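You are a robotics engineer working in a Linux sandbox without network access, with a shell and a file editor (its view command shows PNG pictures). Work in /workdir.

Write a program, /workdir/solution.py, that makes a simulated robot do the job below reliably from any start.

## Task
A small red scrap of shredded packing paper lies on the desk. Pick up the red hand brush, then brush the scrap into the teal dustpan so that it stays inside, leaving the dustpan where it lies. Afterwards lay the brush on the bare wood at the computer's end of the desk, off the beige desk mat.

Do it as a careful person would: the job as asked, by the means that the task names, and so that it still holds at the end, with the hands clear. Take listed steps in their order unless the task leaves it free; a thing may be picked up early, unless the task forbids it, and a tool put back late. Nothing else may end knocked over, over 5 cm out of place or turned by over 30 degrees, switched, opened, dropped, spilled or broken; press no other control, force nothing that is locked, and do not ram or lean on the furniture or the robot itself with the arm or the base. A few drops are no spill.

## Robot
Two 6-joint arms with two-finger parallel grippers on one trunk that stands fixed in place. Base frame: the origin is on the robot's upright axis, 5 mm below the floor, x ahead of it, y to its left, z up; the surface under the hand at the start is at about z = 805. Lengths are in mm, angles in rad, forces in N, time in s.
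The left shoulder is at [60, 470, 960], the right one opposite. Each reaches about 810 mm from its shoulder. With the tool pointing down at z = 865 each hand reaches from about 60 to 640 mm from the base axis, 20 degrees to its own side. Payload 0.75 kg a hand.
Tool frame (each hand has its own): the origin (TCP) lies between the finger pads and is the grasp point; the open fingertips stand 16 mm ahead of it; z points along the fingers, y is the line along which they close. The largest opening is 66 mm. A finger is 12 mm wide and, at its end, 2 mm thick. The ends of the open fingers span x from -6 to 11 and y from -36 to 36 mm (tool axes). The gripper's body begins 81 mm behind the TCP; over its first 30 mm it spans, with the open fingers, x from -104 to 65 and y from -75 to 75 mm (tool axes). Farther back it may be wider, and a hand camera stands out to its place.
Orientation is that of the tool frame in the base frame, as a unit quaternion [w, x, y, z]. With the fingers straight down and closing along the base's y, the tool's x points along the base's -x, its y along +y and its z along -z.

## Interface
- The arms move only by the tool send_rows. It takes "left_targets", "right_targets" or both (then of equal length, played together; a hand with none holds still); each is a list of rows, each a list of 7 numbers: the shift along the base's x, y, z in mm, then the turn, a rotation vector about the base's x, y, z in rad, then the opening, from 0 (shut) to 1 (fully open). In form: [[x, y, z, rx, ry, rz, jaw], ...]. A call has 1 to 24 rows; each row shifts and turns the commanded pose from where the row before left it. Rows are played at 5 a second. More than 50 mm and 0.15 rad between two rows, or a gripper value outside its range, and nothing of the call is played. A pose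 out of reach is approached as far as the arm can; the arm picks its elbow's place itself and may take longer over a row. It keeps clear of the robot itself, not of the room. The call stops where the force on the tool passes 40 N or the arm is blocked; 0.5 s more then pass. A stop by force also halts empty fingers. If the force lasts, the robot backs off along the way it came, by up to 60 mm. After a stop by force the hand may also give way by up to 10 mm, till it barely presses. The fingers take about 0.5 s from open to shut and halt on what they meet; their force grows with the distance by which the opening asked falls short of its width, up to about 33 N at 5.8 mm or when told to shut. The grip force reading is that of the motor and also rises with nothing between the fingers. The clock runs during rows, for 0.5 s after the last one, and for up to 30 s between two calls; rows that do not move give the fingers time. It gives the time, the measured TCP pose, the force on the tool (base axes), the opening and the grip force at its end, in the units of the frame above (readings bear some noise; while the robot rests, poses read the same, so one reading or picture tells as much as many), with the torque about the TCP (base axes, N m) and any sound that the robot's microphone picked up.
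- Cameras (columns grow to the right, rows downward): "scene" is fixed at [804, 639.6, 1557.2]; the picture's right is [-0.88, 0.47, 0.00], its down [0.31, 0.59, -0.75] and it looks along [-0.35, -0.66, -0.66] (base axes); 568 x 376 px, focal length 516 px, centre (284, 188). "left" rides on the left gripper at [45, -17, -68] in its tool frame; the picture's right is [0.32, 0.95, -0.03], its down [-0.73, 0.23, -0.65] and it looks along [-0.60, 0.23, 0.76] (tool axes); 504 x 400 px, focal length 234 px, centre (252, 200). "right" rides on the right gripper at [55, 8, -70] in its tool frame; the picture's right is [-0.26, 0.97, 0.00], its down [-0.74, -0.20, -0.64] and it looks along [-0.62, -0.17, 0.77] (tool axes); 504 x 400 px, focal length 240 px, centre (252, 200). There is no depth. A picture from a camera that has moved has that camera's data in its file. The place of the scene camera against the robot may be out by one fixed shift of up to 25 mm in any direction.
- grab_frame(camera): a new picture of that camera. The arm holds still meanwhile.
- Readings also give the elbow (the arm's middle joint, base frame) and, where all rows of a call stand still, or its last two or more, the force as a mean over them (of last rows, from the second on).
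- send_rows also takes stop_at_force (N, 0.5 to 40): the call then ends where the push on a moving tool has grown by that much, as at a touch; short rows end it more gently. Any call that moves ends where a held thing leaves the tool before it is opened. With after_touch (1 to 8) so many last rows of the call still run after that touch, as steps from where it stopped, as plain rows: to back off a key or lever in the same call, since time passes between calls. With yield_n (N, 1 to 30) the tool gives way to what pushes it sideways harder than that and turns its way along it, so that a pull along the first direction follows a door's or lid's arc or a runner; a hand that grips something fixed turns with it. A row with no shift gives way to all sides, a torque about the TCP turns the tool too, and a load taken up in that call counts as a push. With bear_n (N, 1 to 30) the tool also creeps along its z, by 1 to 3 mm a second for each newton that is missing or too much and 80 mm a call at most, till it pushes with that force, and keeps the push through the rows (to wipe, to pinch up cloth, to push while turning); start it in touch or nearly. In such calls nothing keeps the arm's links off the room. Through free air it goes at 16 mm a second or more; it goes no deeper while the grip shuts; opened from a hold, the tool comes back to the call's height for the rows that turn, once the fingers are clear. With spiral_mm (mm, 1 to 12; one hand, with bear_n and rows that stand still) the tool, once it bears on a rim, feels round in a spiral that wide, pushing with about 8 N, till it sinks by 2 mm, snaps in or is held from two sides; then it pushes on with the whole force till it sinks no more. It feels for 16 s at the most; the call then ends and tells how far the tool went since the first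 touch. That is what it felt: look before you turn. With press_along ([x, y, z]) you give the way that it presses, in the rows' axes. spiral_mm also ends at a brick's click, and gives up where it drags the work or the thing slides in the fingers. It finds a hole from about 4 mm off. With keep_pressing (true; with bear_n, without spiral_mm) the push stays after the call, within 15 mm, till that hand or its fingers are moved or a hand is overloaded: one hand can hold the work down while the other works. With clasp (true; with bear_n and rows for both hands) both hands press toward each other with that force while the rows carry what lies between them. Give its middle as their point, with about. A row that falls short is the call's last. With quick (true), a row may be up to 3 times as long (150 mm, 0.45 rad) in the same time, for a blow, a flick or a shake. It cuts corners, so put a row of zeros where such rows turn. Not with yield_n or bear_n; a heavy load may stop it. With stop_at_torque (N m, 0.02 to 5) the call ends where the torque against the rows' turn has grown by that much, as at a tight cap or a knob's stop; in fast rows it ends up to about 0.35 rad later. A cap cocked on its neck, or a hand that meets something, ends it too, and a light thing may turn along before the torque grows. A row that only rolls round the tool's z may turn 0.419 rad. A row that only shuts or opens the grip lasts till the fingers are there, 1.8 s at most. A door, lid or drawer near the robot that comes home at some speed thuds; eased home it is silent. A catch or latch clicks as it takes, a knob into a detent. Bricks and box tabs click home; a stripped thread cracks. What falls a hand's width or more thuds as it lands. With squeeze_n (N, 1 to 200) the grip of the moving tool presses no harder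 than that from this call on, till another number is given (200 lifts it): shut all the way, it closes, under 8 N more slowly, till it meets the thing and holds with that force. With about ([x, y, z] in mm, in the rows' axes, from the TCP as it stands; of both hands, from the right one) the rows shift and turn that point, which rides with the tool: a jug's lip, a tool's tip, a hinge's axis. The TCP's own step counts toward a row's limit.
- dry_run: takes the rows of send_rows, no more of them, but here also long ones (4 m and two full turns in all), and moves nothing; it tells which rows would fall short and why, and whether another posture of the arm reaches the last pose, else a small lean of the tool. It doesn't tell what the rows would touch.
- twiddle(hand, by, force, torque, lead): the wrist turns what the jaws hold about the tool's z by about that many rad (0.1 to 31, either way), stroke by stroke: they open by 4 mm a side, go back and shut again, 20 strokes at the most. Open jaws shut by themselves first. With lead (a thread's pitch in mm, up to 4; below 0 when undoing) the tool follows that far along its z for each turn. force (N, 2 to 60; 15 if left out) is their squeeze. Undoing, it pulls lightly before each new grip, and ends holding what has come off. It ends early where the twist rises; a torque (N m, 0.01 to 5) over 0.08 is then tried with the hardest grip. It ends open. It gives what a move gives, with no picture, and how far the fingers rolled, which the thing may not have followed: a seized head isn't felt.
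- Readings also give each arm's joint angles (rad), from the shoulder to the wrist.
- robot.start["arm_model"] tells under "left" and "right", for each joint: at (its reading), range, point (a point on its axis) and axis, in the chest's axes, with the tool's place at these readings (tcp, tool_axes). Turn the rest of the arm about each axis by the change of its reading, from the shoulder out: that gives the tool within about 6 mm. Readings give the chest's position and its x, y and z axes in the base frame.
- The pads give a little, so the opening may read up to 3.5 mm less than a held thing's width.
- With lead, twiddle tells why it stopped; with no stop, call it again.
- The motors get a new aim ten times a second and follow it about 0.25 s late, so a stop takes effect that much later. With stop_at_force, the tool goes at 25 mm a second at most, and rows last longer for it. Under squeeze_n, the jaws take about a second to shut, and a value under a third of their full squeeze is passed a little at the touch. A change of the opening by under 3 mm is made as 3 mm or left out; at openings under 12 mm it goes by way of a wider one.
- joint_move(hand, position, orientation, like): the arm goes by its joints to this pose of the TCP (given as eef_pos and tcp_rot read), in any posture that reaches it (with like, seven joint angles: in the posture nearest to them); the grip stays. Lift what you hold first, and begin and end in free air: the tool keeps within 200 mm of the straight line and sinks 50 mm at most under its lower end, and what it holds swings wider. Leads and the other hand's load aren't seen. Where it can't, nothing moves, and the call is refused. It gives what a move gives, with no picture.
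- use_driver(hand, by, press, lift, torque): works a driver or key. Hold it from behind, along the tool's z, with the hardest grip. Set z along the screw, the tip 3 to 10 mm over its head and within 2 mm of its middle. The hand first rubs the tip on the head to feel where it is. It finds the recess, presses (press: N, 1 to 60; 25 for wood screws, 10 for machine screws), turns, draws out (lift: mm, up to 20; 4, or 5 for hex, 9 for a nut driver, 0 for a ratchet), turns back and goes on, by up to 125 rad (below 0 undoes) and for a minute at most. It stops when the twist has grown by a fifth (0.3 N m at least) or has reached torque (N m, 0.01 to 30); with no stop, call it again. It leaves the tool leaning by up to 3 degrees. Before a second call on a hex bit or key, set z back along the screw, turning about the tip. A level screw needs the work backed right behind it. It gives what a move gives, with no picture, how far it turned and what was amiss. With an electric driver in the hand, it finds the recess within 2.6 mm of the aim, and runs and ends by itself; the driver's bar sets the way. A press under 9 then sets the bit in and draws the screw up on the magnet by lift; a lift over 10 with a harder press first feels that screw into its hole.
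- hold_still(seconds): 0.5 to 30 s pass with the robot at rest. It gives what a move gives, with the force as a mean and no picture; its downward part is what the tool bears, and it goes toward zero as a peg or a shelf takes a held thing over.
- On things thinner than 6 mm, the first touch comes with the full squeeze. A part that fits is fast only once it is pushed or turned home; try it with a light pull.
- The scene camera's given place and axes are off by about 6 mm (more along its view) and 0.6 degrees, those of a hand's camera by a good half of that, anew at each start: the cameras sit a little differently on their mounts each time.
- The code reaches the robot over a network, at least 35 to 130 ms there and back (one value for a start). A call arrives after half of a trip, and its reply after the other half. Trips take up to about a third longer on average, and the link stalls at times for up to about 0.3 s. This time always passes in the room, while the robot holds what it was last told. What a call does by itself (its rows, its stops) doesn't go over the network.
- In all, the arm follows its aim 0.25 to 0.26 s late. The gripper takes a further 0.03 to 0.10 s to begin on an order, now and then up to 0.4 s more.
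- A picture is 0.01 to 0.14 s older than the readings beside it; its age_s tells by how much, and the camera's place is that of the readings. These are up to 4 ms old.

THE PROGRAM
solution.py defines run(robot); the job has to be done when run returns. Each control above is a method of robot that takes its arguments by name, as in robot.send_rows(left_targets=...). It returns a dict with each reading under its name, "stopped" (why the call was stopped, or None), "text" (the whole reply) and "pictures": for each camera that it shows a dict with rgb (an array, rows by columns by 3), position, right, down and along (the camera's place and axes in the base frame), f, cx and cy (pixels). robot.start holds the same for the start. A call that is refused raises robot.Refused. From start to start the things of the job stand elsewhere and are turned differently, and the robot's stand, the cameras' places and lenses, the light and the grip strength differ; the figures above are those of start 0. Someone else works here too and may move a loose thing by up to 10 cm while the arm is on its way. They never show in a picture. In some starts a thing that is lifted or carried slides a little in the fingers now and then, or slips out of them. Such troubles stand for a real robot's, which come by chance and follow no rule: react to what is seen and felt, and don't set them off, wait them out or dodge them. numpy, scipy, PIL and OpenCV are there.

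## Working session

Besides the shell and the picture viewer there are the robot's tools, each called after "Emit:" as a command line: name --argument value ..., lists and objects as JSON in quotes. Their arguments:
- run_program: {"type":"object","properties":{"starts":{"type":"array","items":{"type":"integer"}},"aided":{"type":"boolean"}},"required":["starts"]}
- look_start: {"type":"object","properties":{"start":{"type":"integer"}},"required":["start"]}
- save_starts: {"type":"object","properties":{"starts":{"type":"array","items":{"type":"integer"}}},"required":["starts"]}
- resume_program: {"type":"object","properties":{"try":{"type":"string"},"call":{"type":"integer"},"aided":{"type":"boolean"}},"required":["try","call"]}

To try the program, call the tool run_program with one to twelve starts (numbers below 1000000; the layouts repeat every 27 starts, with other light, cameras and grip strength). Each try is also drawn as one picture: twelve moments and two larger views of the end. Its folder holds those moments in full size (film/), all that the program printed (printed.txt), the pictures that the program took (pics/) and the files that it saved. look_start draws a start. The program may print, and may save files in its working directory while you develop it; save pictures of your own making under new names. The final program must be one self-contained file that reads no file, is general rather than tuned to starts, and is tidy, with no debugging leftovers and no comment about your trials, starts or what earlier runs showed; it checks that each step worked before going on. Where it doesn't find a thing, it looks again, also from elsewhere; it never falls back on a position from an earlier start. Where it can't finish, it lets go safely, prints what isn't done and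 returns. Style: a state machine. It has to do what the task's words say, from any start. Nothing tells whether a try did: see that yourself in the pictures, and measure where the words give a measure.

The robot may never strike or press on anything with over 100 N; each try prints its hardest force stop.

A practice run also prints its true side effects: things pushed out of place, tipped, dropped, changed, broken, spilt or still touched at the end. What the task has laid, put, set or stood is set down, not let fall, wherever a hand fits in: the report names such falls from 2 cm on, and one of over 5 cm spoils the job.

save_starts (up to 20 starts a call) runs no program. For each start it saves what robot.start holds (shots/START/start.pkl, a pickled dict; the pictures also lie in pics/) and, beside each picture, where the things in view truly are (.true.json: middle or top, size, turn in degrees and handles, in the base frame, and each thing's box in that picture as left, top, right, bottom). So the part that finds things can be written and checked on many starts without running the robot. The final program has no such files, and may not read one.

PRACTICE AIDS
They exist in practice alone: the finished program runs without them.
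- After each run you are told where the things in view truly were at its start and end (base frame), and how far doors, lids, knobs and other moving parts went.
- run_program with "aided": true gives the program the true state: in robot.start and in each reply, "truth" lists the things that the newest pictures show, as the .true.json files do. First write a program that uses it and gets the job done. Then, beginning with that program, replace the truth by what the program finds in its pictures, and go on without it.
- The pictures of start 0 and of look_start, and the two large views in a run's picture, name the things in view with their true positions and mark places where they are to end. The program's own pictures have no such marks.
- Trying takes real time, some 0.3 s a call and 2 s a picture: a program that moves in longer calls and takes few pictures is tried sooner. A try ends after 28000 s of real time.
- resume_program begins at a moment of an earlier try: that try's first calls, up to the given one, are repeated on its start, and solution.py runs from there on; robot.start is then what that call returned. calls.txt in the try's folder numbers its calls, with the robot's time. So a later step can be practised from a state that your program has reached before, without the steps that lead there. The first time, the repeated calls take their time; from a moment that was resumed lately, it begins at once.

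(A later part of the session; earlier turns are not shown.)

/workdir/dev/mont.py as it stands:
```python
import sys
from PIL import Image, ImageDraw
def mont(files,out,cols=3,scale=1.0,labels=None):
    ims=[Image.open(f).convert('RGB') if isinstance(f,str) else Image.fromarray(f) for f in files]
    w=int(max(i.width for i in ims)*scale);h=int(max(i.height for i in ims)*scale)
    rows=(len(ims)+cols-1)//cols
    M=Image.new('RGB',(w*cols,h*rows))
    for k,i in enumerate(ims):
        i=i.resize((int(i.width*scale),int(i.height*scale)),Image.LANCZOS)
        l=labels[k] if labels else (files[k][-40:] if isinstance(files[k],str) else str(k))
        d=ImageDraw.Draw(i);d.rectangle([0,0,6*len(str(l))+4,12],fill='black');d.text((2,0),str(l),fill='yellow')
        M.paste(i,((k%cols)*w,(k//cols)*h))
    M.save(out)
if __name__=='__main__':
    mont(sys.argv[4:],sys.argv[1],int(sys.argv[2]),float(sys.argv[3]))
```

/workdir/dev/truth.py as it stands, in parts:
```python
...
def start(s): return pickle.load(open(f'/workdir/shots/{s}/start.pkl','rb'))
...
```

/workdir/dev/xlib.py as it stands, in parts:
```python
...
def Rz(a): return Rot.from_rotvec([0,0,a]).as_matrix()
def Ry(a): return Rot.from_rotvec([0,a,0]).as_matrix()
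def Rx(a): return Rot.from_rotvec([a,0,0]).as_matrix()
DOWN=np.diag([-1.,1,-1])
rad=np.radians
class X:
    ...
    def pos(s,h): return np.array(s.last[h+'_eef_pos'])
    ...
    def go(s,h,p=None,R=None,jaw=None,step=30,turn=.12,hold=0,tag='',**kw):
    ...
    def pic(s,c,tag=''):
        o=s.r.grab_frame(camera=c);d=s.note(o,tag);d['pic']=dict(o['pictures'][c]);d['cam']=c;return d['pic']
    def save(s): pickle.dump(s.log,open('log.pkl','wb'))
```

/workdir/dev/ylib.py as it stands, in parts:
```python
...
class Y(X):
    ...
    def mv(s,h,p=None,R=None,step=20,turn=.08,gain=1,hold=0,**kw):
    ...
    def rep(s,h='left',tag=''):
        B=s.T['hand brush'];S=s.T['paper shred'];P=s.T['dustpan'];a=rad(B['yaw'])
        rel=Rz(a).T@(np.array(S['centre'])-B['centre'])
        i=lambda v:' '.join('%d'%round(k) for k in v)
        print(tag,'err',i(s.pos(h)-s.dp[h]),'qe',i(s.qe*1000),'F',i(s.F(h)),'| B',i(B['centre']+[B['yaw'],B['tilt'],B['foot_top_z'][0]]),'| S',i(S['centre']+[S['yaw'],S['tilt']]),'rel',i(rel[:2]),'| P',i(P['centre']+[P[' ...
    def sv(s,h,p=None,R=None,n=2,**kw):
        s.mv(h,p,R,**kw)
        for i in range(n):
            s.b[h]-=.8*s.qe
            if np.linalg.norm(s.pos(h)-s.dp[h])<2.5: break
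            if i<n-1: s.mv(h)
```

Emit:
run_program --starts '[0]' --aided true

```text
start 0: the program ran to its end; ended at 36 s after 39 calls; force stops 0; side effects: hand brush is still touched; picture: runs/009_start0/film.png
truly, at the start (base frame, mm): hand brush middle [453.0, 196.0, 847.0], turned -85.0 degrees; paper shred middle [324.0, 40.0, 807.0], turned 122.0 degrees; dustpan top [582.0, -103.0, 810.0], turned -177.0 degrees; standing desk right end top [563.0, -57.0, 805.0], turned -85.0 degrees; desk down button middle [303.0, -152.0, 742.0], slid to -0.0 (shut 0.0, open 2.0); desk up button middle [301.0, -123.0, 742.0], slid to -0.0 (shut 0.0, open 2.0); desk sitting height button middle [306.0, -181.0, 742.0], slid to -0.0 (shut 0.0, open 2.0); desk standing height button middle [308.0, -210.0, 742.0], slid to -0.0 (shut 0.0, open 2.0); dustpan middle [620.0, -101.0, 837.0], turned -177.0 degrees; mouse middle [594.0, 328.0, 828.0], turned -97.0 degrees; computer glass door middle [590.0, -445.0, 930.0], turned to 0.0 degrees (shut 0.0, open 100.0)
truly, at the end (base frame, mm): hand brush middle [387.0, 128.0, 842.0], turned -91.0 degrees; paper shred middle [384.0, 36.0, 807.0], turned 123.0 degrees; dustpan top [582.0, -103.0, 810.0], turned -177.0 degrees; standing desk right end top [563.0, -57.0, 805.0], turned -85.0 degrees; dustpan middle [620.0, -101.0, 837.0], turned -177.0 degrees; mouse middle [594.0, 328.0, 828.0], turned -97.0 degrees; desk keyboard menu key middle [570.0, 497.0, 835.0], slid to -0.0 (shut 0.0, open 4.0); desk keyboard second shift key middle [590.0, 490.0, 834.0], slid to -0.0 (shut 0.0, open 4.0); desk keyboard slash key middle [586.0, 525.0, 834.0], slid to -0.0 (shut 0.0, open 4.0)
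truly, parts that move: desk down button slides from 0 (shut) to 2 (open) mm: -0 at the start, -0 to -0 on the way, -0 at the end; desk up button slides from 0 (shut) to 2 (open) mm: -0 at the start, -0 to -0 on the way, -0 at the end; desk sitting height button slides from 0 (shut) to 2 (open) mm: -0 at the start, -0 to -0 on the way, -0 at the end; desk standing height button slides from 0 (shut) to 2 (open) mm: -0 at the start, -0 to -0 on the way, -0 at the end; computer glass door turns from 0 (shut) to 100 (open) degrees: 0 at the start, 0 to 0 on the way, 0 at the end; desk keyboard menu key slides from 0 (shut) to 4 (open) mm: -0 at the start, -0 to -0 on the way, -0 at the end; desk keyboard second shift key slides from 0 (shut) to 4 (open) mm: -0 at the start, -0 to -0 on the way, -0 at the end; desk keyboard slash key slides from 0 (shut) to 4 (open) mm: -0 at the start, -0 to -0 on the way, -0 at the end
 err -1 1 -2 qe -3 3 1 5 5 -5 F 19 -12 1 | B 453 196 847 -85 0 808 | S 324 40 807 122 0 rel 144 -142 | P 620 -101 837 -177
 t 10.7 pos [345.2 -71.  833.9] err [ -2.4  -5.  -12.3] rot [-1.2  2.9  0.8] F [11.9 10.6 -6.5] M [-0.1, 0.24, 0.27] w 65.9 0.0
 err 0 0 0 qe -2 -1 2 7 -4 -6 F -12 7 1 | B 453 196 847 -85 0 808 | S 324 40 807 122 0 rel 144 -142 | P 620 -101 837 -177
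 err 0 -1 -2 qe 1 2 2 2 -6 3 F 19 -14 -4 | B 455 195 875 -86 1 834 | S 324 40 807 122 0 rel 145 -141 | P 620 -101 837 -177
 err -2 0 1 qe 1 -5 6 11 -2 1 F -8 13 -3 | B 293 130 864 -91 1 825 | S 324 40 807 122 0 rel 89 33 | P 620 -101 837 -177
10 err 0 0 0 qe 2 -4 5 -8 -6 4 F 0 -3 5 | B 296 131 855 -92 2 814 | S 324 40 807 122 0 rel 90 31 | P 620 -101 837 -177
5 err 0 0 0 qe 1 0 2 -2 1 2 F 1 -2 4 | B 295 131 849 -92 1 807 | S 324 40 807 122 0 rel 90 32 | P 620 -101 837 -177
2 err 0 0 0 qe 1 1 -2 -2 3 2 F 1 -4 5 | B 296 131 846 -92 1 805 | S 324 40 807 122 0 rel 90 31 | P 620 -101 837 -177
0 err 0 0 1 qe 1 -2 0 0 0 3 F 2 -3 5 | B 296 130 845 -92 1 805 | S 324 40 807 122 0 rel 89 31 | P 620 -101 837 -177
 err 0 -1 2 qe 0 0 -7 3 10 -1 F -10 13 -1 | B 303 130 846 -92 1 805 | S 324 40 807 122 0 rel 89 24 | P 620 -101 837 -177
 err 1 1 1 qe 1 -3 0 -10 3 6 F -10 13 -1 | B 312 131 846 -92 1 805 | S 329 41 807 122 0 rel 89 20 | P 620 -101 837 -177
 err 0 -1 2 qe 3 -1 -5 -5 4 3 F -10 13 -1 | B 320 130 846 -92 1 805 | S 336 39 807 122 0 rel 90 19 | P 620 -101 837 -177
 err 0 -2 2 qe 2 -1 -5 2 4 7 F -11 12 0 | B 327 129 846 -91 1 806 | S 338 39 807 123 1 rel 90 13 | P 620 -101 837 -177
 err 0 -1 2 qe 2 -2 -4 -3 2 0 F -11 12 -1 | B 336 129 846 -92 1 805 | S 338 39 808 122 5 rel 90 5 | P 620 -101 837 -177
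 err 0 -2 3 qe 0 -2 -8 4 5 1 F -11 13 0 | B 344 128 845 -91 1 805 | S 343 38 807 122 1 rel 90 1 | P 620 -101 837 -177
 err 1 -2 4 qe 3 -5 -7 -5 4 -1 F -13 11 2 | B 352 128 844 -92 1 805 | S 348 38 807 122 1 rel 90 -1 | P 620 -101 837 -177
 err 1 -2 6 qe 1 -7 -10 2 10 3 F -11 12 4 | B 360 128 844 -91 1 804 | S 358 38 807 122 1 rel 90 0 | P 620 -101 837 -177
 err 2 -2 8 qe 1 -9 -15 -3 14 3 F -8 6 8 | B 369 128 844 -92 1 805 | S 365 38 807 122 1 rel 90 -1 | P 620 -101 837 -177
 err 3 -2 9 qe 0 -9 -18 -3 17 4 F -13 13 8 | B 378 128 843 -91 2 802 | S 374 37 807 123 1 rel 91 -2 | P 620 -101 837 -177
 err 4 -2 9 qe -2 -7 -22 -3 19 7 F -12 13 7 | B 387 128 842 -91 3 797 | S 384 36 807 123 1 rel 92 -1 | P 620 -101 837 -177
```

```bash
cd /workdir; python3 - <<'E'
import sys;sys.path.insert(0,'dev')
from mont import mont
import glob,numpy as np
from PIL import Image
f=sorted(glob.glob('runs/009_start0/pics/*right.png'))
I=[np.array(Image.open(k).convert('RGB'))[::-1,::-1][50:300,100:380].copy() for k in f]
mont(I[2:14:1],'dev/m.png',4,1.6)
E
```

```text
(no output)
```

View /workdir/dev/m.png

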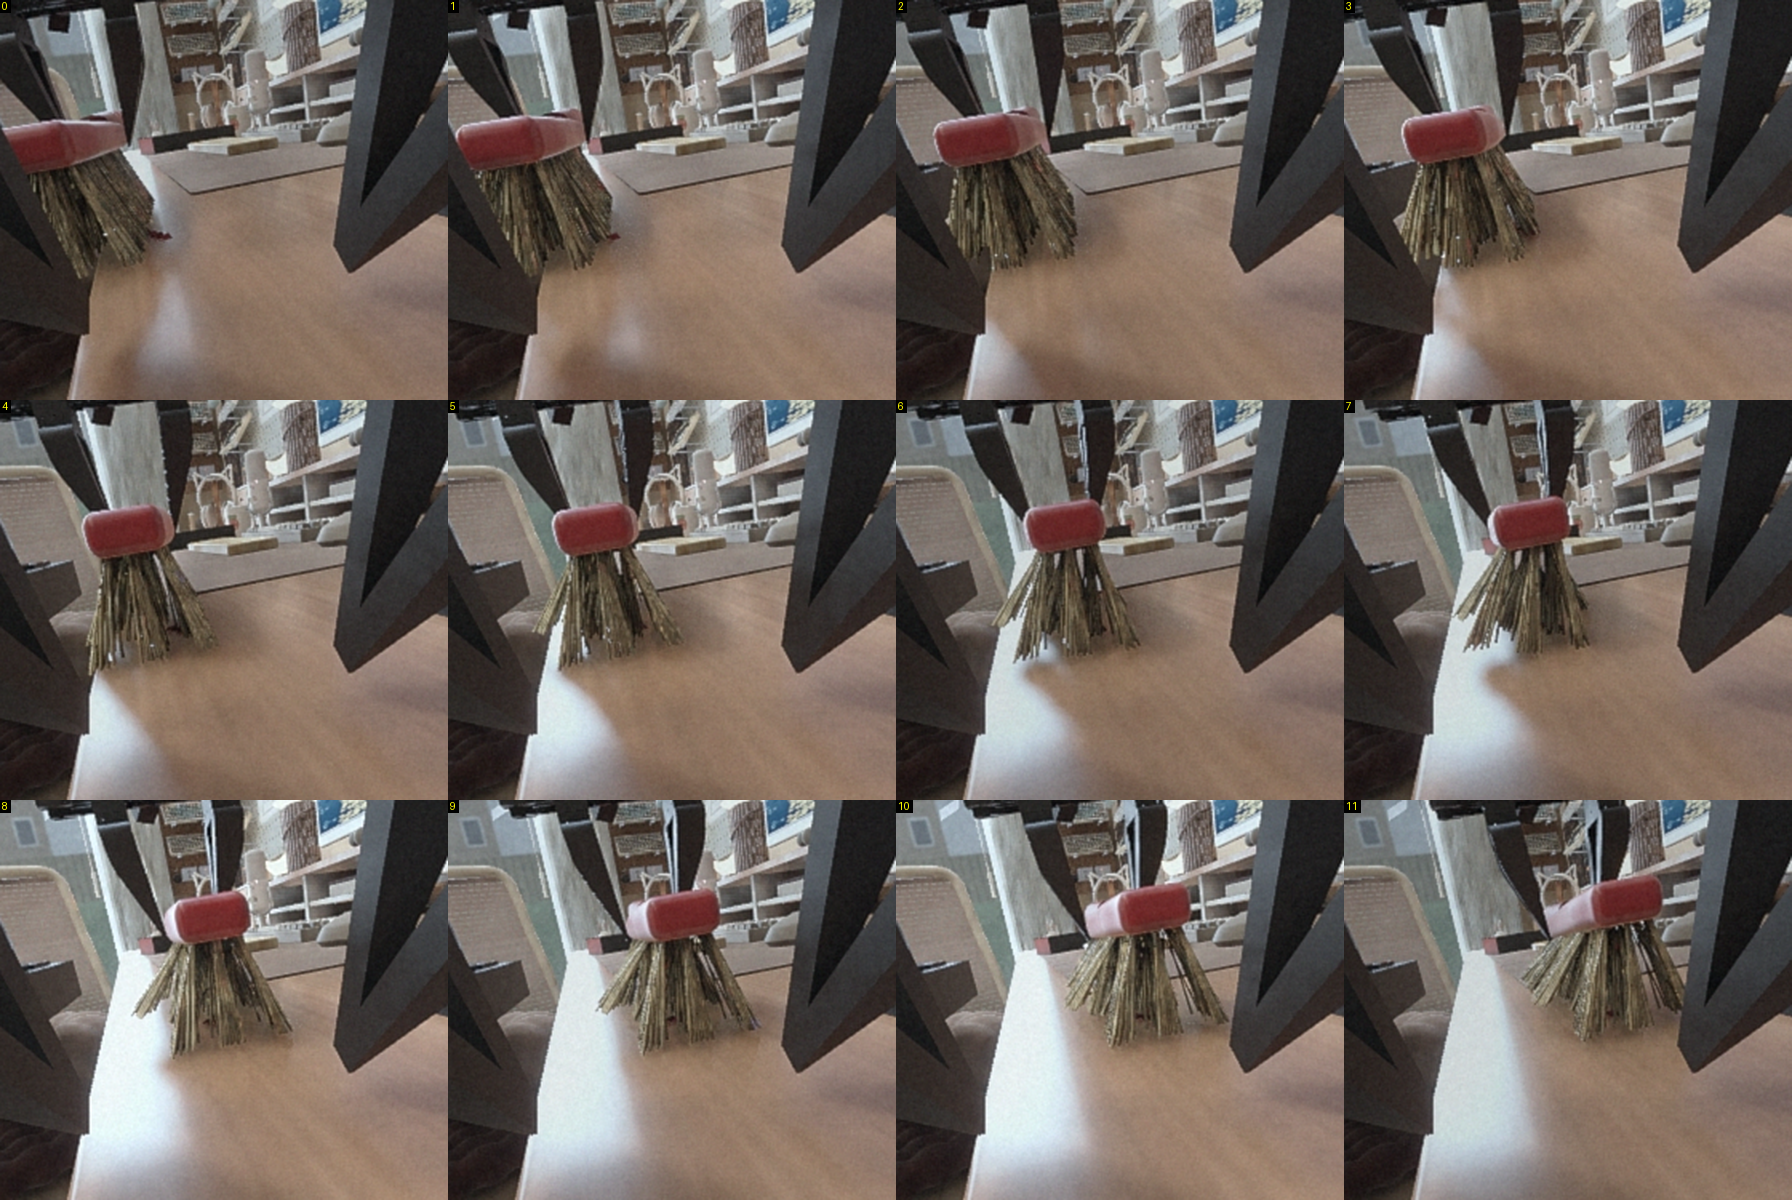

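```bash
cd /workdir; cat > solution.py <<'E'
import sys;sys.path.insert(0,'/workdir/dev')
from ylib import *
def run(robot):
    x=Y(robot);h='left'
    B=x.T['hand brush'];c=np.array(B['centre']);a=rad(B['yaw']);u=np.array([np.cos(a),np.sin(a),0])
    g=c+u*60;g[2]=868
    R=Rz(a)@DOWN
    x.sv('left',g+[0,0,80],R)
    x.sv('right',[400,-15,835],Rz(rad(90))@Ry(rad(-38))@DOWN,n=3)
    x.sv(h,g)
    x.go('left',jaw=0,hold=3)
    tip=c+u*135;tip[2]=808
    off=x.R(h).T@(tip-x.pos(h));G=Rz(a).T@x.R(h)
    def pose(p,yaw,pitch=0,roll=0):
        R=Rz(rad(yaw))@Ry(rad(pitch))@Rx(rad(roll))@G
        return np.array(p)+[0,0,805]-R@off,R
    x.sv(h,g+[0,0,30])
    x.sv(h,*pose([450,95,20],0,6));x.rep();x.pic('right')
    x.mv(h,*pose([450,95,0],0,6),step=5);x.rep();x.pic('right')
    x.mv(h,*pose([475,95,-4],0,6),step=5);x.rep();x.pic('right')
    x.mv(h,*pose([440,95,-4],0,6),step=5);x.rep();x.pic('right')
    x.mv(h,*pose([475,95,-10],0,6),step=5);x.rep();x.pic('right')
    x.mv(h,*pose([440,95,-10],0,6),step=5);x.rep();x.pic('right')
    x.mv(h,*pose([485,95,-20],0,6),step=5);x.rep();x.pic('right')
    x.mv(h,*pose([430,95,-20],0,6),step=5);x.rep();x.pic('right')
    x.mv(h,*pose([450,95,30],0,6),step=5);x.rep();x.pic('right')
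    x.save()
E
```

```text
(no output)
```

Emit:
run_program --starts '[0]' --aided true

```text
start 0: the program ran to its end; ended at 40 s after 28 calls; force stops 0; side effects: hand brush is still touched; picture: runs/010_start0/film.png
truly, at the start (base frame, mm): hand brush middle [453.0, 196.0, 847.0], turned -85.0 degrees; paper shred middle [324.0, 40.0, 807.0], turned 122.0 degrees; dustpan top [582.0, -103.0, 810.0], turned -177.0 degrees; standing desk right end top [563.0, -57.0, 805.0], turned -85.0 degrees; desk down button middle [303.0, -152.0, 742.0], slid to -0.0 (shut 0.0, open 2.0); desk up button middle [301.0, -123.0, 742.0], slid to -0.0 (shut 0.0, open 2.0); desk sitting height button middle [306.0, -181.0, 742.0], slid to -0.0 (shut 0.0, open 2.0); desk standing height button middle [308.0, -210.0, 742.0], slid to -0.0 (shut 0.0, open 2.0); dustpan middle [620.0, -101.0, 837.0], turned -177.0 degrees; mouse middle [594.0, 328.0, 828.0], turned -97.0 degrees; computer glass door middle [590.0, -445.0, 930.0], turned to 0.0 degrees (shut 0.0, open 100.0)
truly, at the end (base frame, mm): hand brush middle [328.0, 101.0, 886.0], turned 0.0 degrees; paper shred middle [324.0, 40.0, 807.0], turned 122.0 degrees; dustpan top [582.0, -103.0, 810.0], turned -177.0 degrees; standing desk right end top [563.0, -57.0, 805.0], turned -85.0 degrees; dustpan middle [620.0, -101.0, 837.0], turned -177.0 degrees; mouse middle [594.0, 328.0, 828.0], turned -97.0 degrees; desk keyboard menu key middle [570.0, 497.0, 835.0], slid to -0.0 (shut 0.0, open 4.0); desk keyboard second shift key middle [590.0, 490.0, 834.0], slid to -0.0 (shut 0.0, open 4.0)
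truly, parts that move: desk down button slides from 0 (shut) to 2 (open) mm: -0 at the start, -0 to -0 on the way, -0 at the end; desk up button slides from 0 (shut) to 2 (open) mm: -0 at the start, -0 to -0 on the way, -0 at the end; desk sitting height button slides from 0 (shut) to 2 (open) mm: -0 at the start, -0 to -0 on the way, -0 at the end; desk standing height button slides from 0 (shut) to 2 (open) mm: -0 at the start, -0 to -0 on the way, -0 at the end; computer glass door turns from 0 (shut) to 100 (open) degrees: 0 at the start, 0 to 0 on the way, 0 at the end; desk keyboard second shift key slides from 0 (shut) to 4 (open) mm: -0 at the start, -0 to -0 on the way, -0 at the end; desk keyboard menu key slides from 0 (shut) to 4 (open) mm: -0 at the start, -0 to -0 on the way, -0 at the end; mini radio power button slides from 0 (shut) to 2 (open) mm: -0 at the start, -0 to -0 on the way, -0 at the end
 err 1 -1 0 qe 9 -21 33 -23 -46 16 F 14 -14 -6 | B 326 98 871 0 0 832 | S 324 40 807 122 0 rel -2 -58 | P 620 -101 837 -177
 err 1 3 2 qe -3 -16 20 -4 -16 0 F 0 -1 3 | B 326 101 855 0 2 812 | S 324 40 807 122 0 rel -2 -61 | P 620 -101 837 -177
 err 1 3 2 qe -2 -8 8 -7 -1 -2 F -17 16 -3 | B 350 101 851 0 2 807 | S 324 40 807 122 0 rel -26 -61 | P 620 -101 837 -177
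 err 1 1 1 qe -1 -4 2 -5 -2 -5 F 17 -19 -5 | B 316 100 849 -1 2 807 | S 324 40 807 122 0 rel 9 -60 | P 620 -101 837 -177
 err 1 2 4 qe -1 -11 6 -7 -1 -2 F -16 16 -3 | B 351 101 846 -1 1 805 | S 324 40 807 122 0 rel -26 -61 | P 620 -101 837 -177
 err 2 0 3 qe 0 -12 9 -6 -13 -2 F 17 -16 -4 | B 317 100 844 -1 1 804 | S 324 40 807 122 0 rel 8 -60 | P 620 -101 837 -177
 err -1 -2 13 qe 4 -30 10 -1 -1 -2 F -19 14 6 | B 359 97 844 -1 0 805 | S 324 40 807 122 0 rel -34 -58 | P 620 -101 837 -177
 err 6 0 13 qe -5 -27 0 -11 -5 3 F 15 -15 2 | B 311 99 844 -1 0 805 | S 324 40 807 122 0 rel 14 -59 | P 620 -101 837 -177
 err 2 2 5 qe 0 -17 11 -14 -10 7 F -5 4 -9 | B 328 101 886 0 1 846 | S 324 40 807 122 0 rel -4 -61 | P 620 -101 837 -177
```

```bash
cd /workdir; python3 - <<'E'
import sys;sys.path.insert(0,'dev')
from mont import mont
import glob,numpy as np
from PIL import Image
f=sorted(glob.glob('runs/010_start0/pics/*right.png'))
I=[np.array(Image.open(k).convert('RGB'))[::-1,::-1][70:290,80:380].copy() for k in f]
mont(I[1:],'dev/m.png',3,2)
E
```

```text
(no output)
```

View /workdir/dev/m.png

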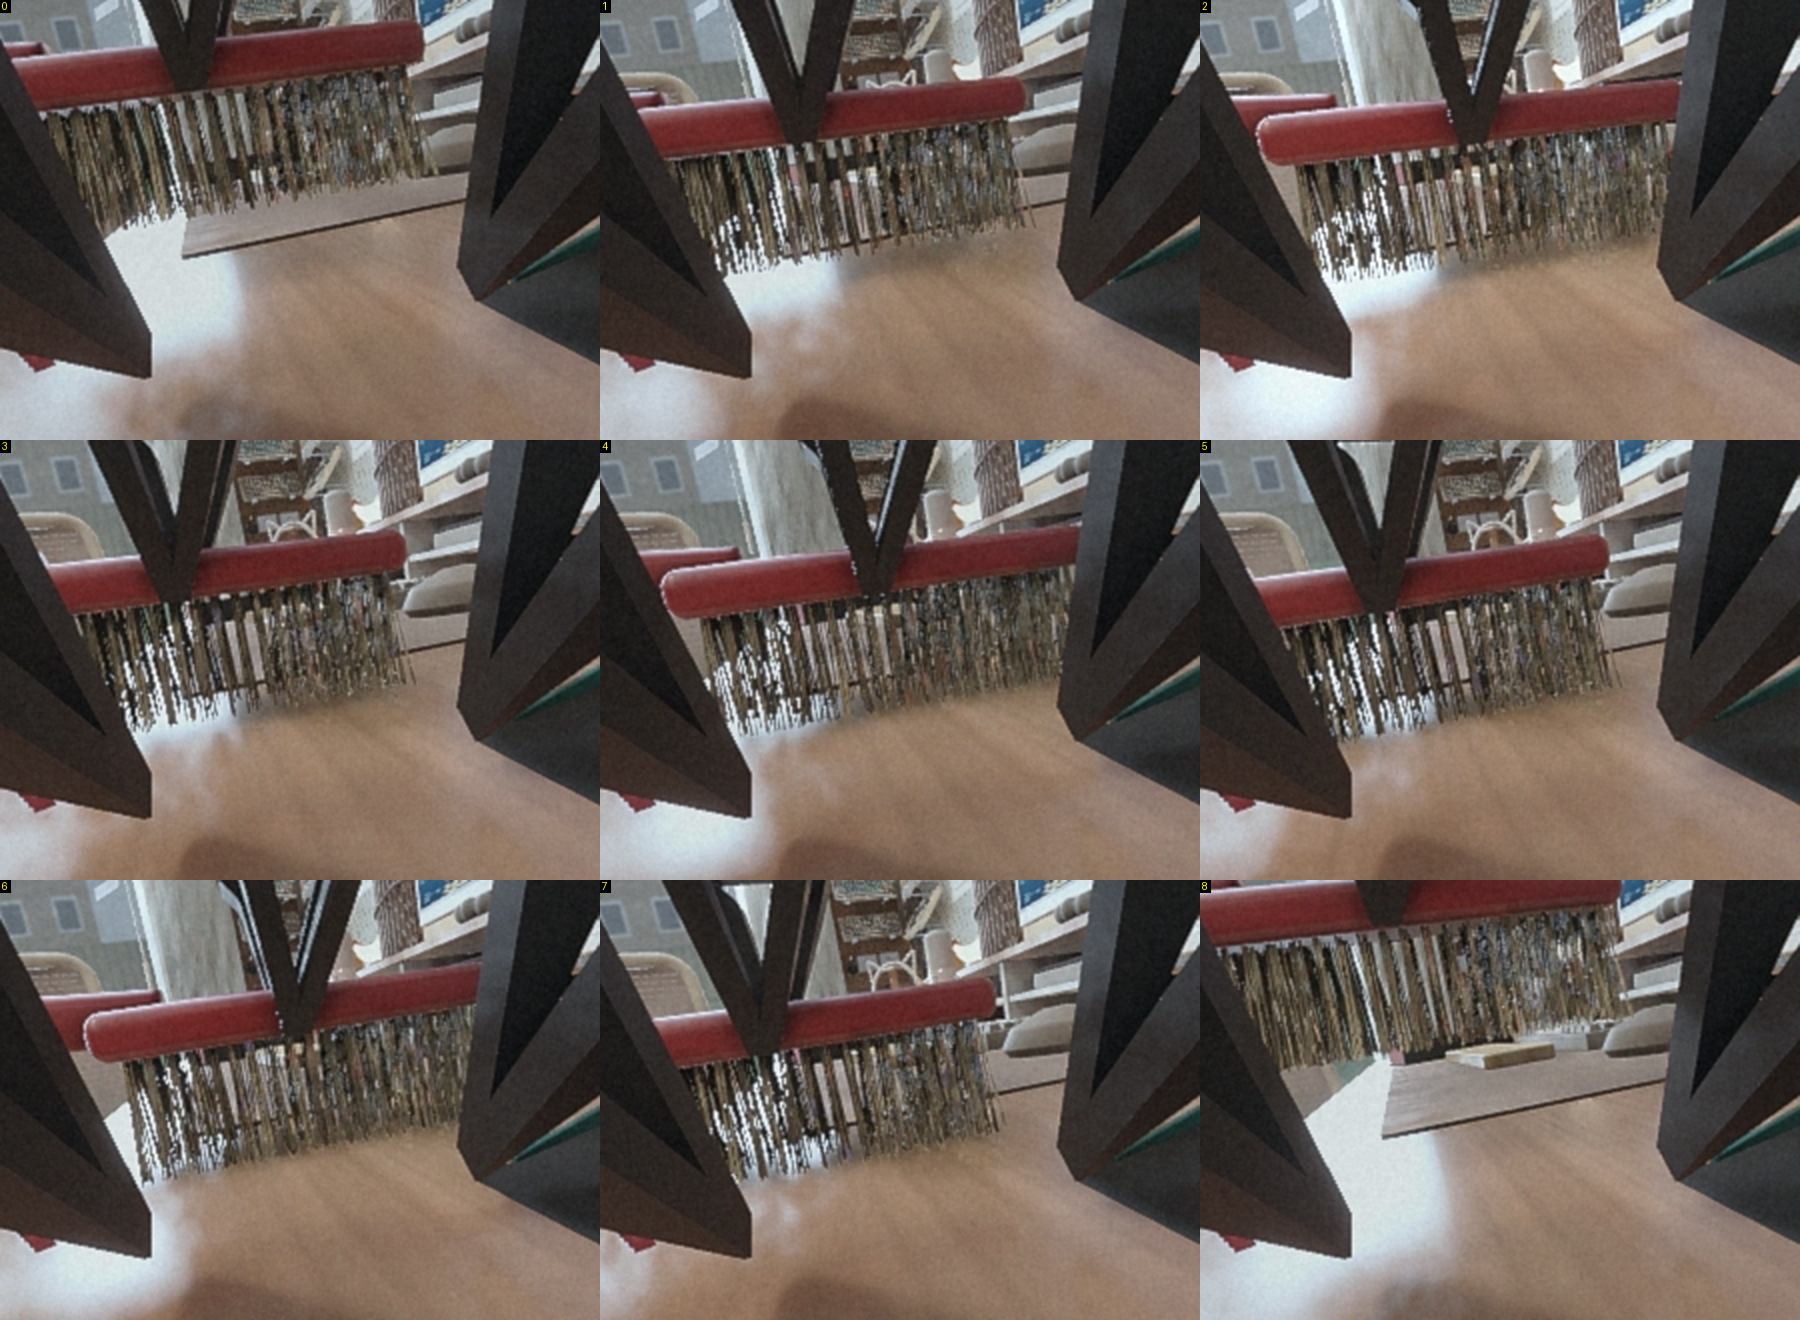

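```bash
cd /workdir
cat > solution.py <<'E'
import sys;sys.path.insert(0,'/workdir/dev')
from ylib import *
def run(robot):
    x=Y(robot);h='left'
    B=x.T['hand brush'];c=np.array(B['centre']);a=rad(B['yaw']);u=np.array([np.cos(a),np.sin(a),0])
    g=c+u*28;g[2]=c[2]+19
    R=Rz(a)@DOWN
    x.mv('left',[250,300,1080],Rz(rad(-50))@DOWN);x.pic('left')
    for p,yaw,t in (([300,-100,1050],0,15),([450,-80,1000],0,0),([400,-200,1000],60,0),([250,-200,950],30,-10),([300,-200,1050],70,10),([250,-330,1050],30,0)):
        x.mv('right',p,Rz(rad(yaw))@Ry(rad(t))@DOWN,step=40,turn=.14);x.pic('right')
    x.pic('scene')
    for p,yaw,t in (([350,100,1050],-40,15),([520,100,1000],-50,-10),([550,250,1000],-100,0),([300,200,980],-20,0)):
        x.mv(h,p,Rz(rad(yaw))@Ry(rad(t))@DOWN,step=40,turn=.14);x.pic(h)
    x.sv('left',g+[0,0,80],R);x.pic(h)
    x.sv(h,g,n=3);x.pic(h)
    x.go('left',jaw=0,hold=3,tag='shut');x.pic(h)
    x.sv(h,g+[0,0,80])
    rs=np.random.RandomState(0);n=0
    while n<24:
        p=rs.uniform([280,-80,960],[600,300,1010]);R=Rz(rad(rs.uniform(-110,0)))@Ry(rad(rs.uniform(-30,10)))@Rx(rad(rs.uniform(-20,20)))@DOWN
        w=p-200*R[:,2]
        if np.linalg.norm(w-[60,470,960])>585: continue
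        x.mv(h,p,R,step=45,turn=.14);n+=1
        if n%8==0: x.mv(h,g+[0,0,100],Rz(a)@DOWN,step=45,turn=.14)
    x.save()
E
```

```text
(no output)
```

Emit:
run_program --starts '[0,25,3,16]' --aided true

```text
start 0: the program ran to its end; ended at 80 s after 60 calls; force stops 0; side effects: hand brush was dropped, not set down; hand brush was let fall 9 cm into its place; picture: runs/011_start0/film.png
truly, at the start (base frame, mm): hand brush middle [453.0, 196.0, 847.0], turned -85.0 degrees; paper shred middle [324.0, 40.0, 807.0], turned 122.0 degrees; dustpan top [582.0, -103.0, 810.0], turned -177.0 degrees; standing desk right end top [563.0, -57.0, 805.0], turned -85.0 degrees; desk down button middle [303.0, -152.0, 742.0], slid to -0.0 (shut 0.0, open 2.0); desk up button middle [301.0, -123.0, 742.0], slid to -0.0 (shut 0.0, open 2.0); desk sitting height button middle [306.0, -181.0, 742.0], slid to -0.0 (shut 0.0, open 2.0); desk standing height button middle [308.0, -210.0, 742.0], slid to -0.0 (shut 0.0, open 2.0); dustpan middle [620.0, -101.0, 837.0], turned -177.0 degrees; mouse middle [594.0, 328.0, 828.0], turned -97.0 degrees; computer glass door middle [590.0, -445.0, 930.0], turned to 0.0 degrees (shut 0.0, open 100.0)
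truly, at the end (base frame, mm): hand brush middle [462.0, 55.0, 837.0], turned -111.0 degrees; dustpan top [583.0, -103.0, 810.0], turned -177.0 degrees; standing desk right end top [563.0, -57.0, 805.0], turned -85.0 degrees; mouse middle [594.0, 328.0, 828.0], turned -97.0 degrees; desk standing height button middle [308.0, -210.0, 742.0], slid to -0.0 (shut 0.0, open 2.0); dustpan middle [621.0, -101.0, 837.0], turned -177.0 degrees; desk sitting height button middle [306.0, -181.0, 742.0], slid to -0.0 (shut 0.0, open 2.0); desk down button middle [303.0, -152.0, 742.0], slid to -0.0 (shut 0.0, open 2.0); desk up button middle [301.0, -123.0, 742.0], slid to -0.0 (shut 0.0, open 2.0); computer glass door middle [590.0, -445.0, 930.0], turned to 0.0 degrees (shut 0.0, open 100.0); spare keyboard middle [814.0, 314.0, 895.0], turned -85.0 degrees; mini radio middle [885.0, 190.0, 1001.0], turned -85.0 degrees; toadstool figure middle [880.0, 189.0, 1105.0], turned -65.0 degrees
truly, parts that move: desk down button slides from 0 (shut) to 2 (open) mm: -0 at the start, -0 to -0 on the way, -0 at the end; desk up button slides from 0 (shut) to 2 (open) mm: -0 at the start, -0 to -0 on the way, -0 at the end; desk sitting height button slides from 0 (shut) to 2 (open) mm: -0 at the start, -0 to -0 on the way, -0 at the end; desk standing height button slides from 0 (shut) to 2 (open) mm: -0 at the start, -0 to -0 on the way, -0 at the end; computer glass door turns from 0 (shut) to 100 (open) degrees: 0 at the start, 0 to 0 on the way, 0 at the end; desk keyboard menu key slides from 0 (shut) to 4 (open) mm: -0 at the start, -0 to -0 on the way, -0 at the end; desk keyboard second control key slides from 0 (shut) to 4 (open) mm: -0 at the start, -0 to -0 on the way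, -0 at the end; mini radio tuning dial turns from 0 (shut) to 270 (open) degrees: 0 at the start, 0 to 0 on the way, 0 at the end
STOP stopped in row 5 (left hand): the held thing left the tool; the commanded pose is now the measured one

start 25: the program ran to its end; ended at 80 s after 60 calls; force stops 0; side effects: hand brush is still touched; picture: runs/011_start25/film.png
truly, at the start (base frame, mm): hand brush middle [417.0, 163.0, 847.0], turned -90.0 degrees; paper shred middle [323.0, -169.0, 807.0], turned -1.0 degrees; dustpan top [587.0, -173.0, 810.0], turned 0.0 degrees; standing desk right end top [506.0, -98.0, 805.0], turned -90.0 degrees; mouse middle [570.0, 283.0, 828.0], turned -102.0 degrees; computer glass door middle [498.0, -487.0, 930.0], turned to 0.0 degrees (shut 0.0, open 100.0); dustpan middle [549.0, -173.0, 837.0], turned 0.0 degrees
truly, at the end (base frame, mm): hand brush middle [421.0, 167.0, 950.0], turned -90.0 degrees; paper shred middle [323.0, -169.0, 807.0], turned -1.0 degrees; dustpan top [587.0, -173.0, 810.0], turned 0.0 degrees; standing desk right end top [506.0, -98.0, 805.0], turned -90.0 degrees; mouse middle [570.0, 283.0, 828.0], turned -102.0 degrees; computer glass door middle [498.0, -487.0, 930.0], turned to 0.0 degrees (shut 0.0, open 100.0); desk standing height button middle [238.0, -228.0, 742.0], slid to -0.0 (shut 0.0, open 2.0); desk sitting height button middle [238.0, -199.0, 742.0], slid to -0.0 (shut 0.0, open 2.0); desk down button middle [238.0, -170.0, 742.0], slid to -0.0 (shut 0.0, open 2.0); desk up button middle [238.0, -141.0, 742.0], slid to -0.0 (shut 0.0, open 2.0); spare keyboard middle [788.0, 250.0, 895.0], turned -90.0 degrees; dustpan middle [549.0, -173.0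, 837.0], turned 0.0 degrees; mini radio tuning dial middle [807.0, 96.0, 1016.0], turned to 0.0 degrees (shut 0.0, open 270.0); mini radio power button middle [815.0, 85.0, 982.0], slid to -0.0 (shut 0.0, open 2.0); mini radio middle [847.0, 120.0, 1001.0], turned -90.0 degrees
truly, parts that move: computer glass door turns from 0 (shut) to 100 (open) degrees: 0 at the start, 0 to 0 on the way, 0 at the end; desk keyboard second shift key slides from 0 (shut) to 4 (open) mm: -0 at the start, -0 to -0 on the way, -0 at the end; desk keyboard second control key slides from 0 (shut) to 4 (open) mm: -0 at the start, -0 to -0 on the way, -0 at the end; desk keyboard menu key slides from 0 (shut) to 4 (open) mm: -0 at the start, -0 to -0 on the way, -0 at the end; desk keyboard function key slides from 0 (shut) to 4 (open) mm: -0 at the start, -0 to -0 on the way, -0 at the end; desk keyboard second alt key slides from 0 (shut) to 4 (open) mm: -0 at the start, -0 to -0 on the way, -0 at the end; desk up button slides from 0 (shut) to 2 (open) mm: -0 at the start, -0 to -0 on the way, -0 at the end; desk down button slides from 0 (shut) to 2 (open) mm: -0 at the start, -0 to -0 on the way, -0 at the end

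start 3: the program ran to its end; ended at 84 s after 60 calls; force stops 0; side effects: hand brush is still touched; picture: runs/011_start3/film.png
truly, at the start (base frame, mm): hand brush middle [458.0, 174.0, 845.0], turned -91.0 degrees; paper shred middle [339.0, -84.0, 804.0], turned -8.0 degrees; dustpan top [609.0, -170.0, 808.0], turned -5.0 degrees; standing desk right end top [543.0, -88.0, 803.0], turned -91.0 degrees; desk up button middle [275.0, -128.0, 740.0], slid to -0.0 (shut 0.0, open 2.0); desk down button middle [274.0, -157.0, 740.0], slid to -0.0 (shut 0.0, open 2.0); desk sitting height button middle [274.0, -186.0, 740.0], slid to -0.0 (shut 0.0, open 2.0); desk standing height button middle [273.0, -215.0, 740.0], slid to -0.0 (shut 0.0, open 2.0); mouse middle [612.0, 292.0, 826.0], turned -103.0 degrees; mouse scroll wheel middle [639.0, 279.0, 833.0], turned to 0.0 degrees (shut 0.0, open 360.0); computer glass door middle [531.0, -477.0, 928.0], turned to 0.0 degrees (shut 0.0, open 100.0); dustpan middle [571.0, -167.0, 835.0], turned -5.0 degrees
truly, at the end (base frame, mm): hand brush middle [457.0, 180.0, 943.0], turned -91.0 degrees; dustpan top [609.0, -170.0, 808.0], turned -5.0 degrees; standing desk right end top [543.0, -88.0, 803.0], turned -91.0 degrees; mouse middle [612.0, 292.0, 826.0], turned -103.0 degrees; mouse scroll wheel middle [639.0, 279.0, 833.0], turned to -0.0 degrees (shut 0.0, open 360.0); desk standing height button middle [273.0, -215.0, 740.0], slid to -0.0 (shut 0.0, open 2.0); desk sitting height button middle [274.0, -186.0, 740.0], slid to -0.0 (shut 0.0, open 2.0); computer glass door middle [531.0, -477.0, 928.0], turned to 0.0 degrees (shut 0.0, open 100.0); desk down button middle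 [274.0, -157.0, 740.0], slid to -0.0 (shut 0.0, open 2.0); desk up button middle [275.0, -128.0, 740.0], slid to -0.0 (shut 0.0, open 2.0); monitor power button middle [837.0, 206.0, 1014.0], slid to -0.0 (shut 0.0, open 2.0); dustpan middle [571.0, -167.0, 835.0], turned -5.0 degrees; spare keyboard middle [830.0, 256.0, 893.0], turned -91.0 degrees; mini radio tuning dial middle [847.0, 102.0, 1014.0], turned to 0.0 degrees (shut 0.0, open 270.0); mini radio middle [887.0, 125.0, 999.0], turned -91.0 degrees; wrist rest middle [500.0, 568.0, 815.0], turned -89.0 degrees
truly, parts that move: desk up button slides from 0 (shut) to 2 (open) mm: -0 at the start, -0 to -0 on the way, -0 at the end; desk down button slides from 0 (shut) to 2 (open) mm: -0 at the start, -0 to -0 on the way, -0 at the end; desk sitting height button slides from 0 (shut) to 2 (open) mm: -0 at the start, -0 to -0 on the way, -0 at the end; desk standing height button slides from 0 (shut) to 2 (open) mm: -0 at the start, -0 to -0 on the way, -0 at the end; mouse scroll wheel turns from 0 (shut) to 360 (open) degrees: 0 at the start, 0 to 0 on the way, -0 at the end; computer glass door turns from 0 (shut) to 100 (open) degrees: 0 at the start, 0 to 0 on the way, 0 at the end; mini radio tuning dial turns from 0 (shut) to 270 (open) degrees: 0 at the start, 0 to 0 on the way, 0 at the end; monitor power button slides from 0 (shut) to 2 (open) mm: -0 at the start, -0 to -0 on the way, -0 at the end

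start 16: the program ran to its end; ended at 86 s after 60 calls; force stops 0; side effects: hand brush is still touched; picture: runs/011_start16/film.png
truly, at the start (base frame, mm): hand brush middle [416.0, 133.0, 847.0], turned -93.0 degrees; paper shred middle [329.0, 21.0, 807.0], turned 57.0 degrees; dustpan top [541.0, -218.0, 811.0], turned 0.0 degrees; standing desk right end top [493.0, -132.0, 806.0], turned -93.0 degrees; mouse middle [573.0, 246.0, 829.0], turned -105.0 degrees; dustpan middle [503.0, -218.0, 837.0], turned 0.0 degrees; computer glass door middle [469.0, -520.0, 931.0], turned to 0.0 degrees (shut 0.0, open 100.0); desk keyboard menu key middle [571.0, 417.0, 835.0], slid to -0.0 (shut 0.0, open 4.0); desk keyboard function key middle [572.0, 441.0, 835.0], slid to -0.0 (shut 0.0, open 4.0)
truly, at the end (base frame, mm): hand brush middle [419.0, 134.0, 950.0], turned -92.0 degrees; dustpan top [541.0, -218.0, 811.0], turned 0.0 degrees; standing desk right end top [493.0, -132.0, 806.0], turned -93.0 degrees; mouse middle [573.0, 246.0, 829.0], turned -105.0 degrees; computer glass door middle [469.0, -520.0, 931.0], turned to 0.0 degrees (shut 0.0, open 100.0); desk standing height button middle [220.0, -250.0, 743.0], slid to -0.0 (shut 0.0, open 2.0); desk sitting height button middle [221.0, -221.0, 743.0], slid to -0.0 (shut 0.0, open 2.0); desk down button middle [222.0, -192.0, 743.0], slid to -0.0 (shut 0.0, open 2.0); desk up button middle [224.0, -163.0, 743.0], slid to -0.0 (shut 0.0, open 2.0); dustpan middle [503.0, -218.0, 837.0], turned 0.0 degrees; spare keyboard middle [790.0, 204.0, 895.0], turned -93.0 degrees; mini radio tuning dial middle [802.0, 49.0, 1017.0], turned to 0.0 degrees (shut 0.0, open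 270.0); mini radio power button middle [810.0, 38.0, 983.0], slid to -0.0 (shut 0.0, open 2.0); mini radio middle [843.0, 71.0, 1002.0], turned -93.0 degrees
truly, parts that move: computer glass door turns from 0 (shut) to 100 (open) degrees: 0 at the start, 0 to 0 on the way, 0 at the end; desk keyboard menu key slides from 0 (shut) to 4 (open) mm: -0 at the start, -0 to -0 on the way, -0 at the end; desk keyboard function key slides from 0 (shut) to 4 (open) mm: -0 at the start, -0 to -0 on the way, -0 at the end; desk keyboard slash key slides from 0 (shut) to 4 (open) mm: -0 at the start, -0 to -0 on the way, -0 at the end; desk keyboard period key slides from 0 (shut) to 4 (open) mm: -0 at the start, -0 to -0 on the way, -0 at the end; desk keyboard second shift key slides from 0 (shut) to 4 (open) mm: -0 at the start, -0 to -0 on the way, -0 at the end; desk keyboard second alt key slides from 0 (shut) to 4 (open) mm: -0 at the start, -0 to -0 on the way, -0 at the end; desk up button slides from 0 (shut) to 2 (open) mm: -0 at the start, -0 to -0 on the way, -0 at the end
```

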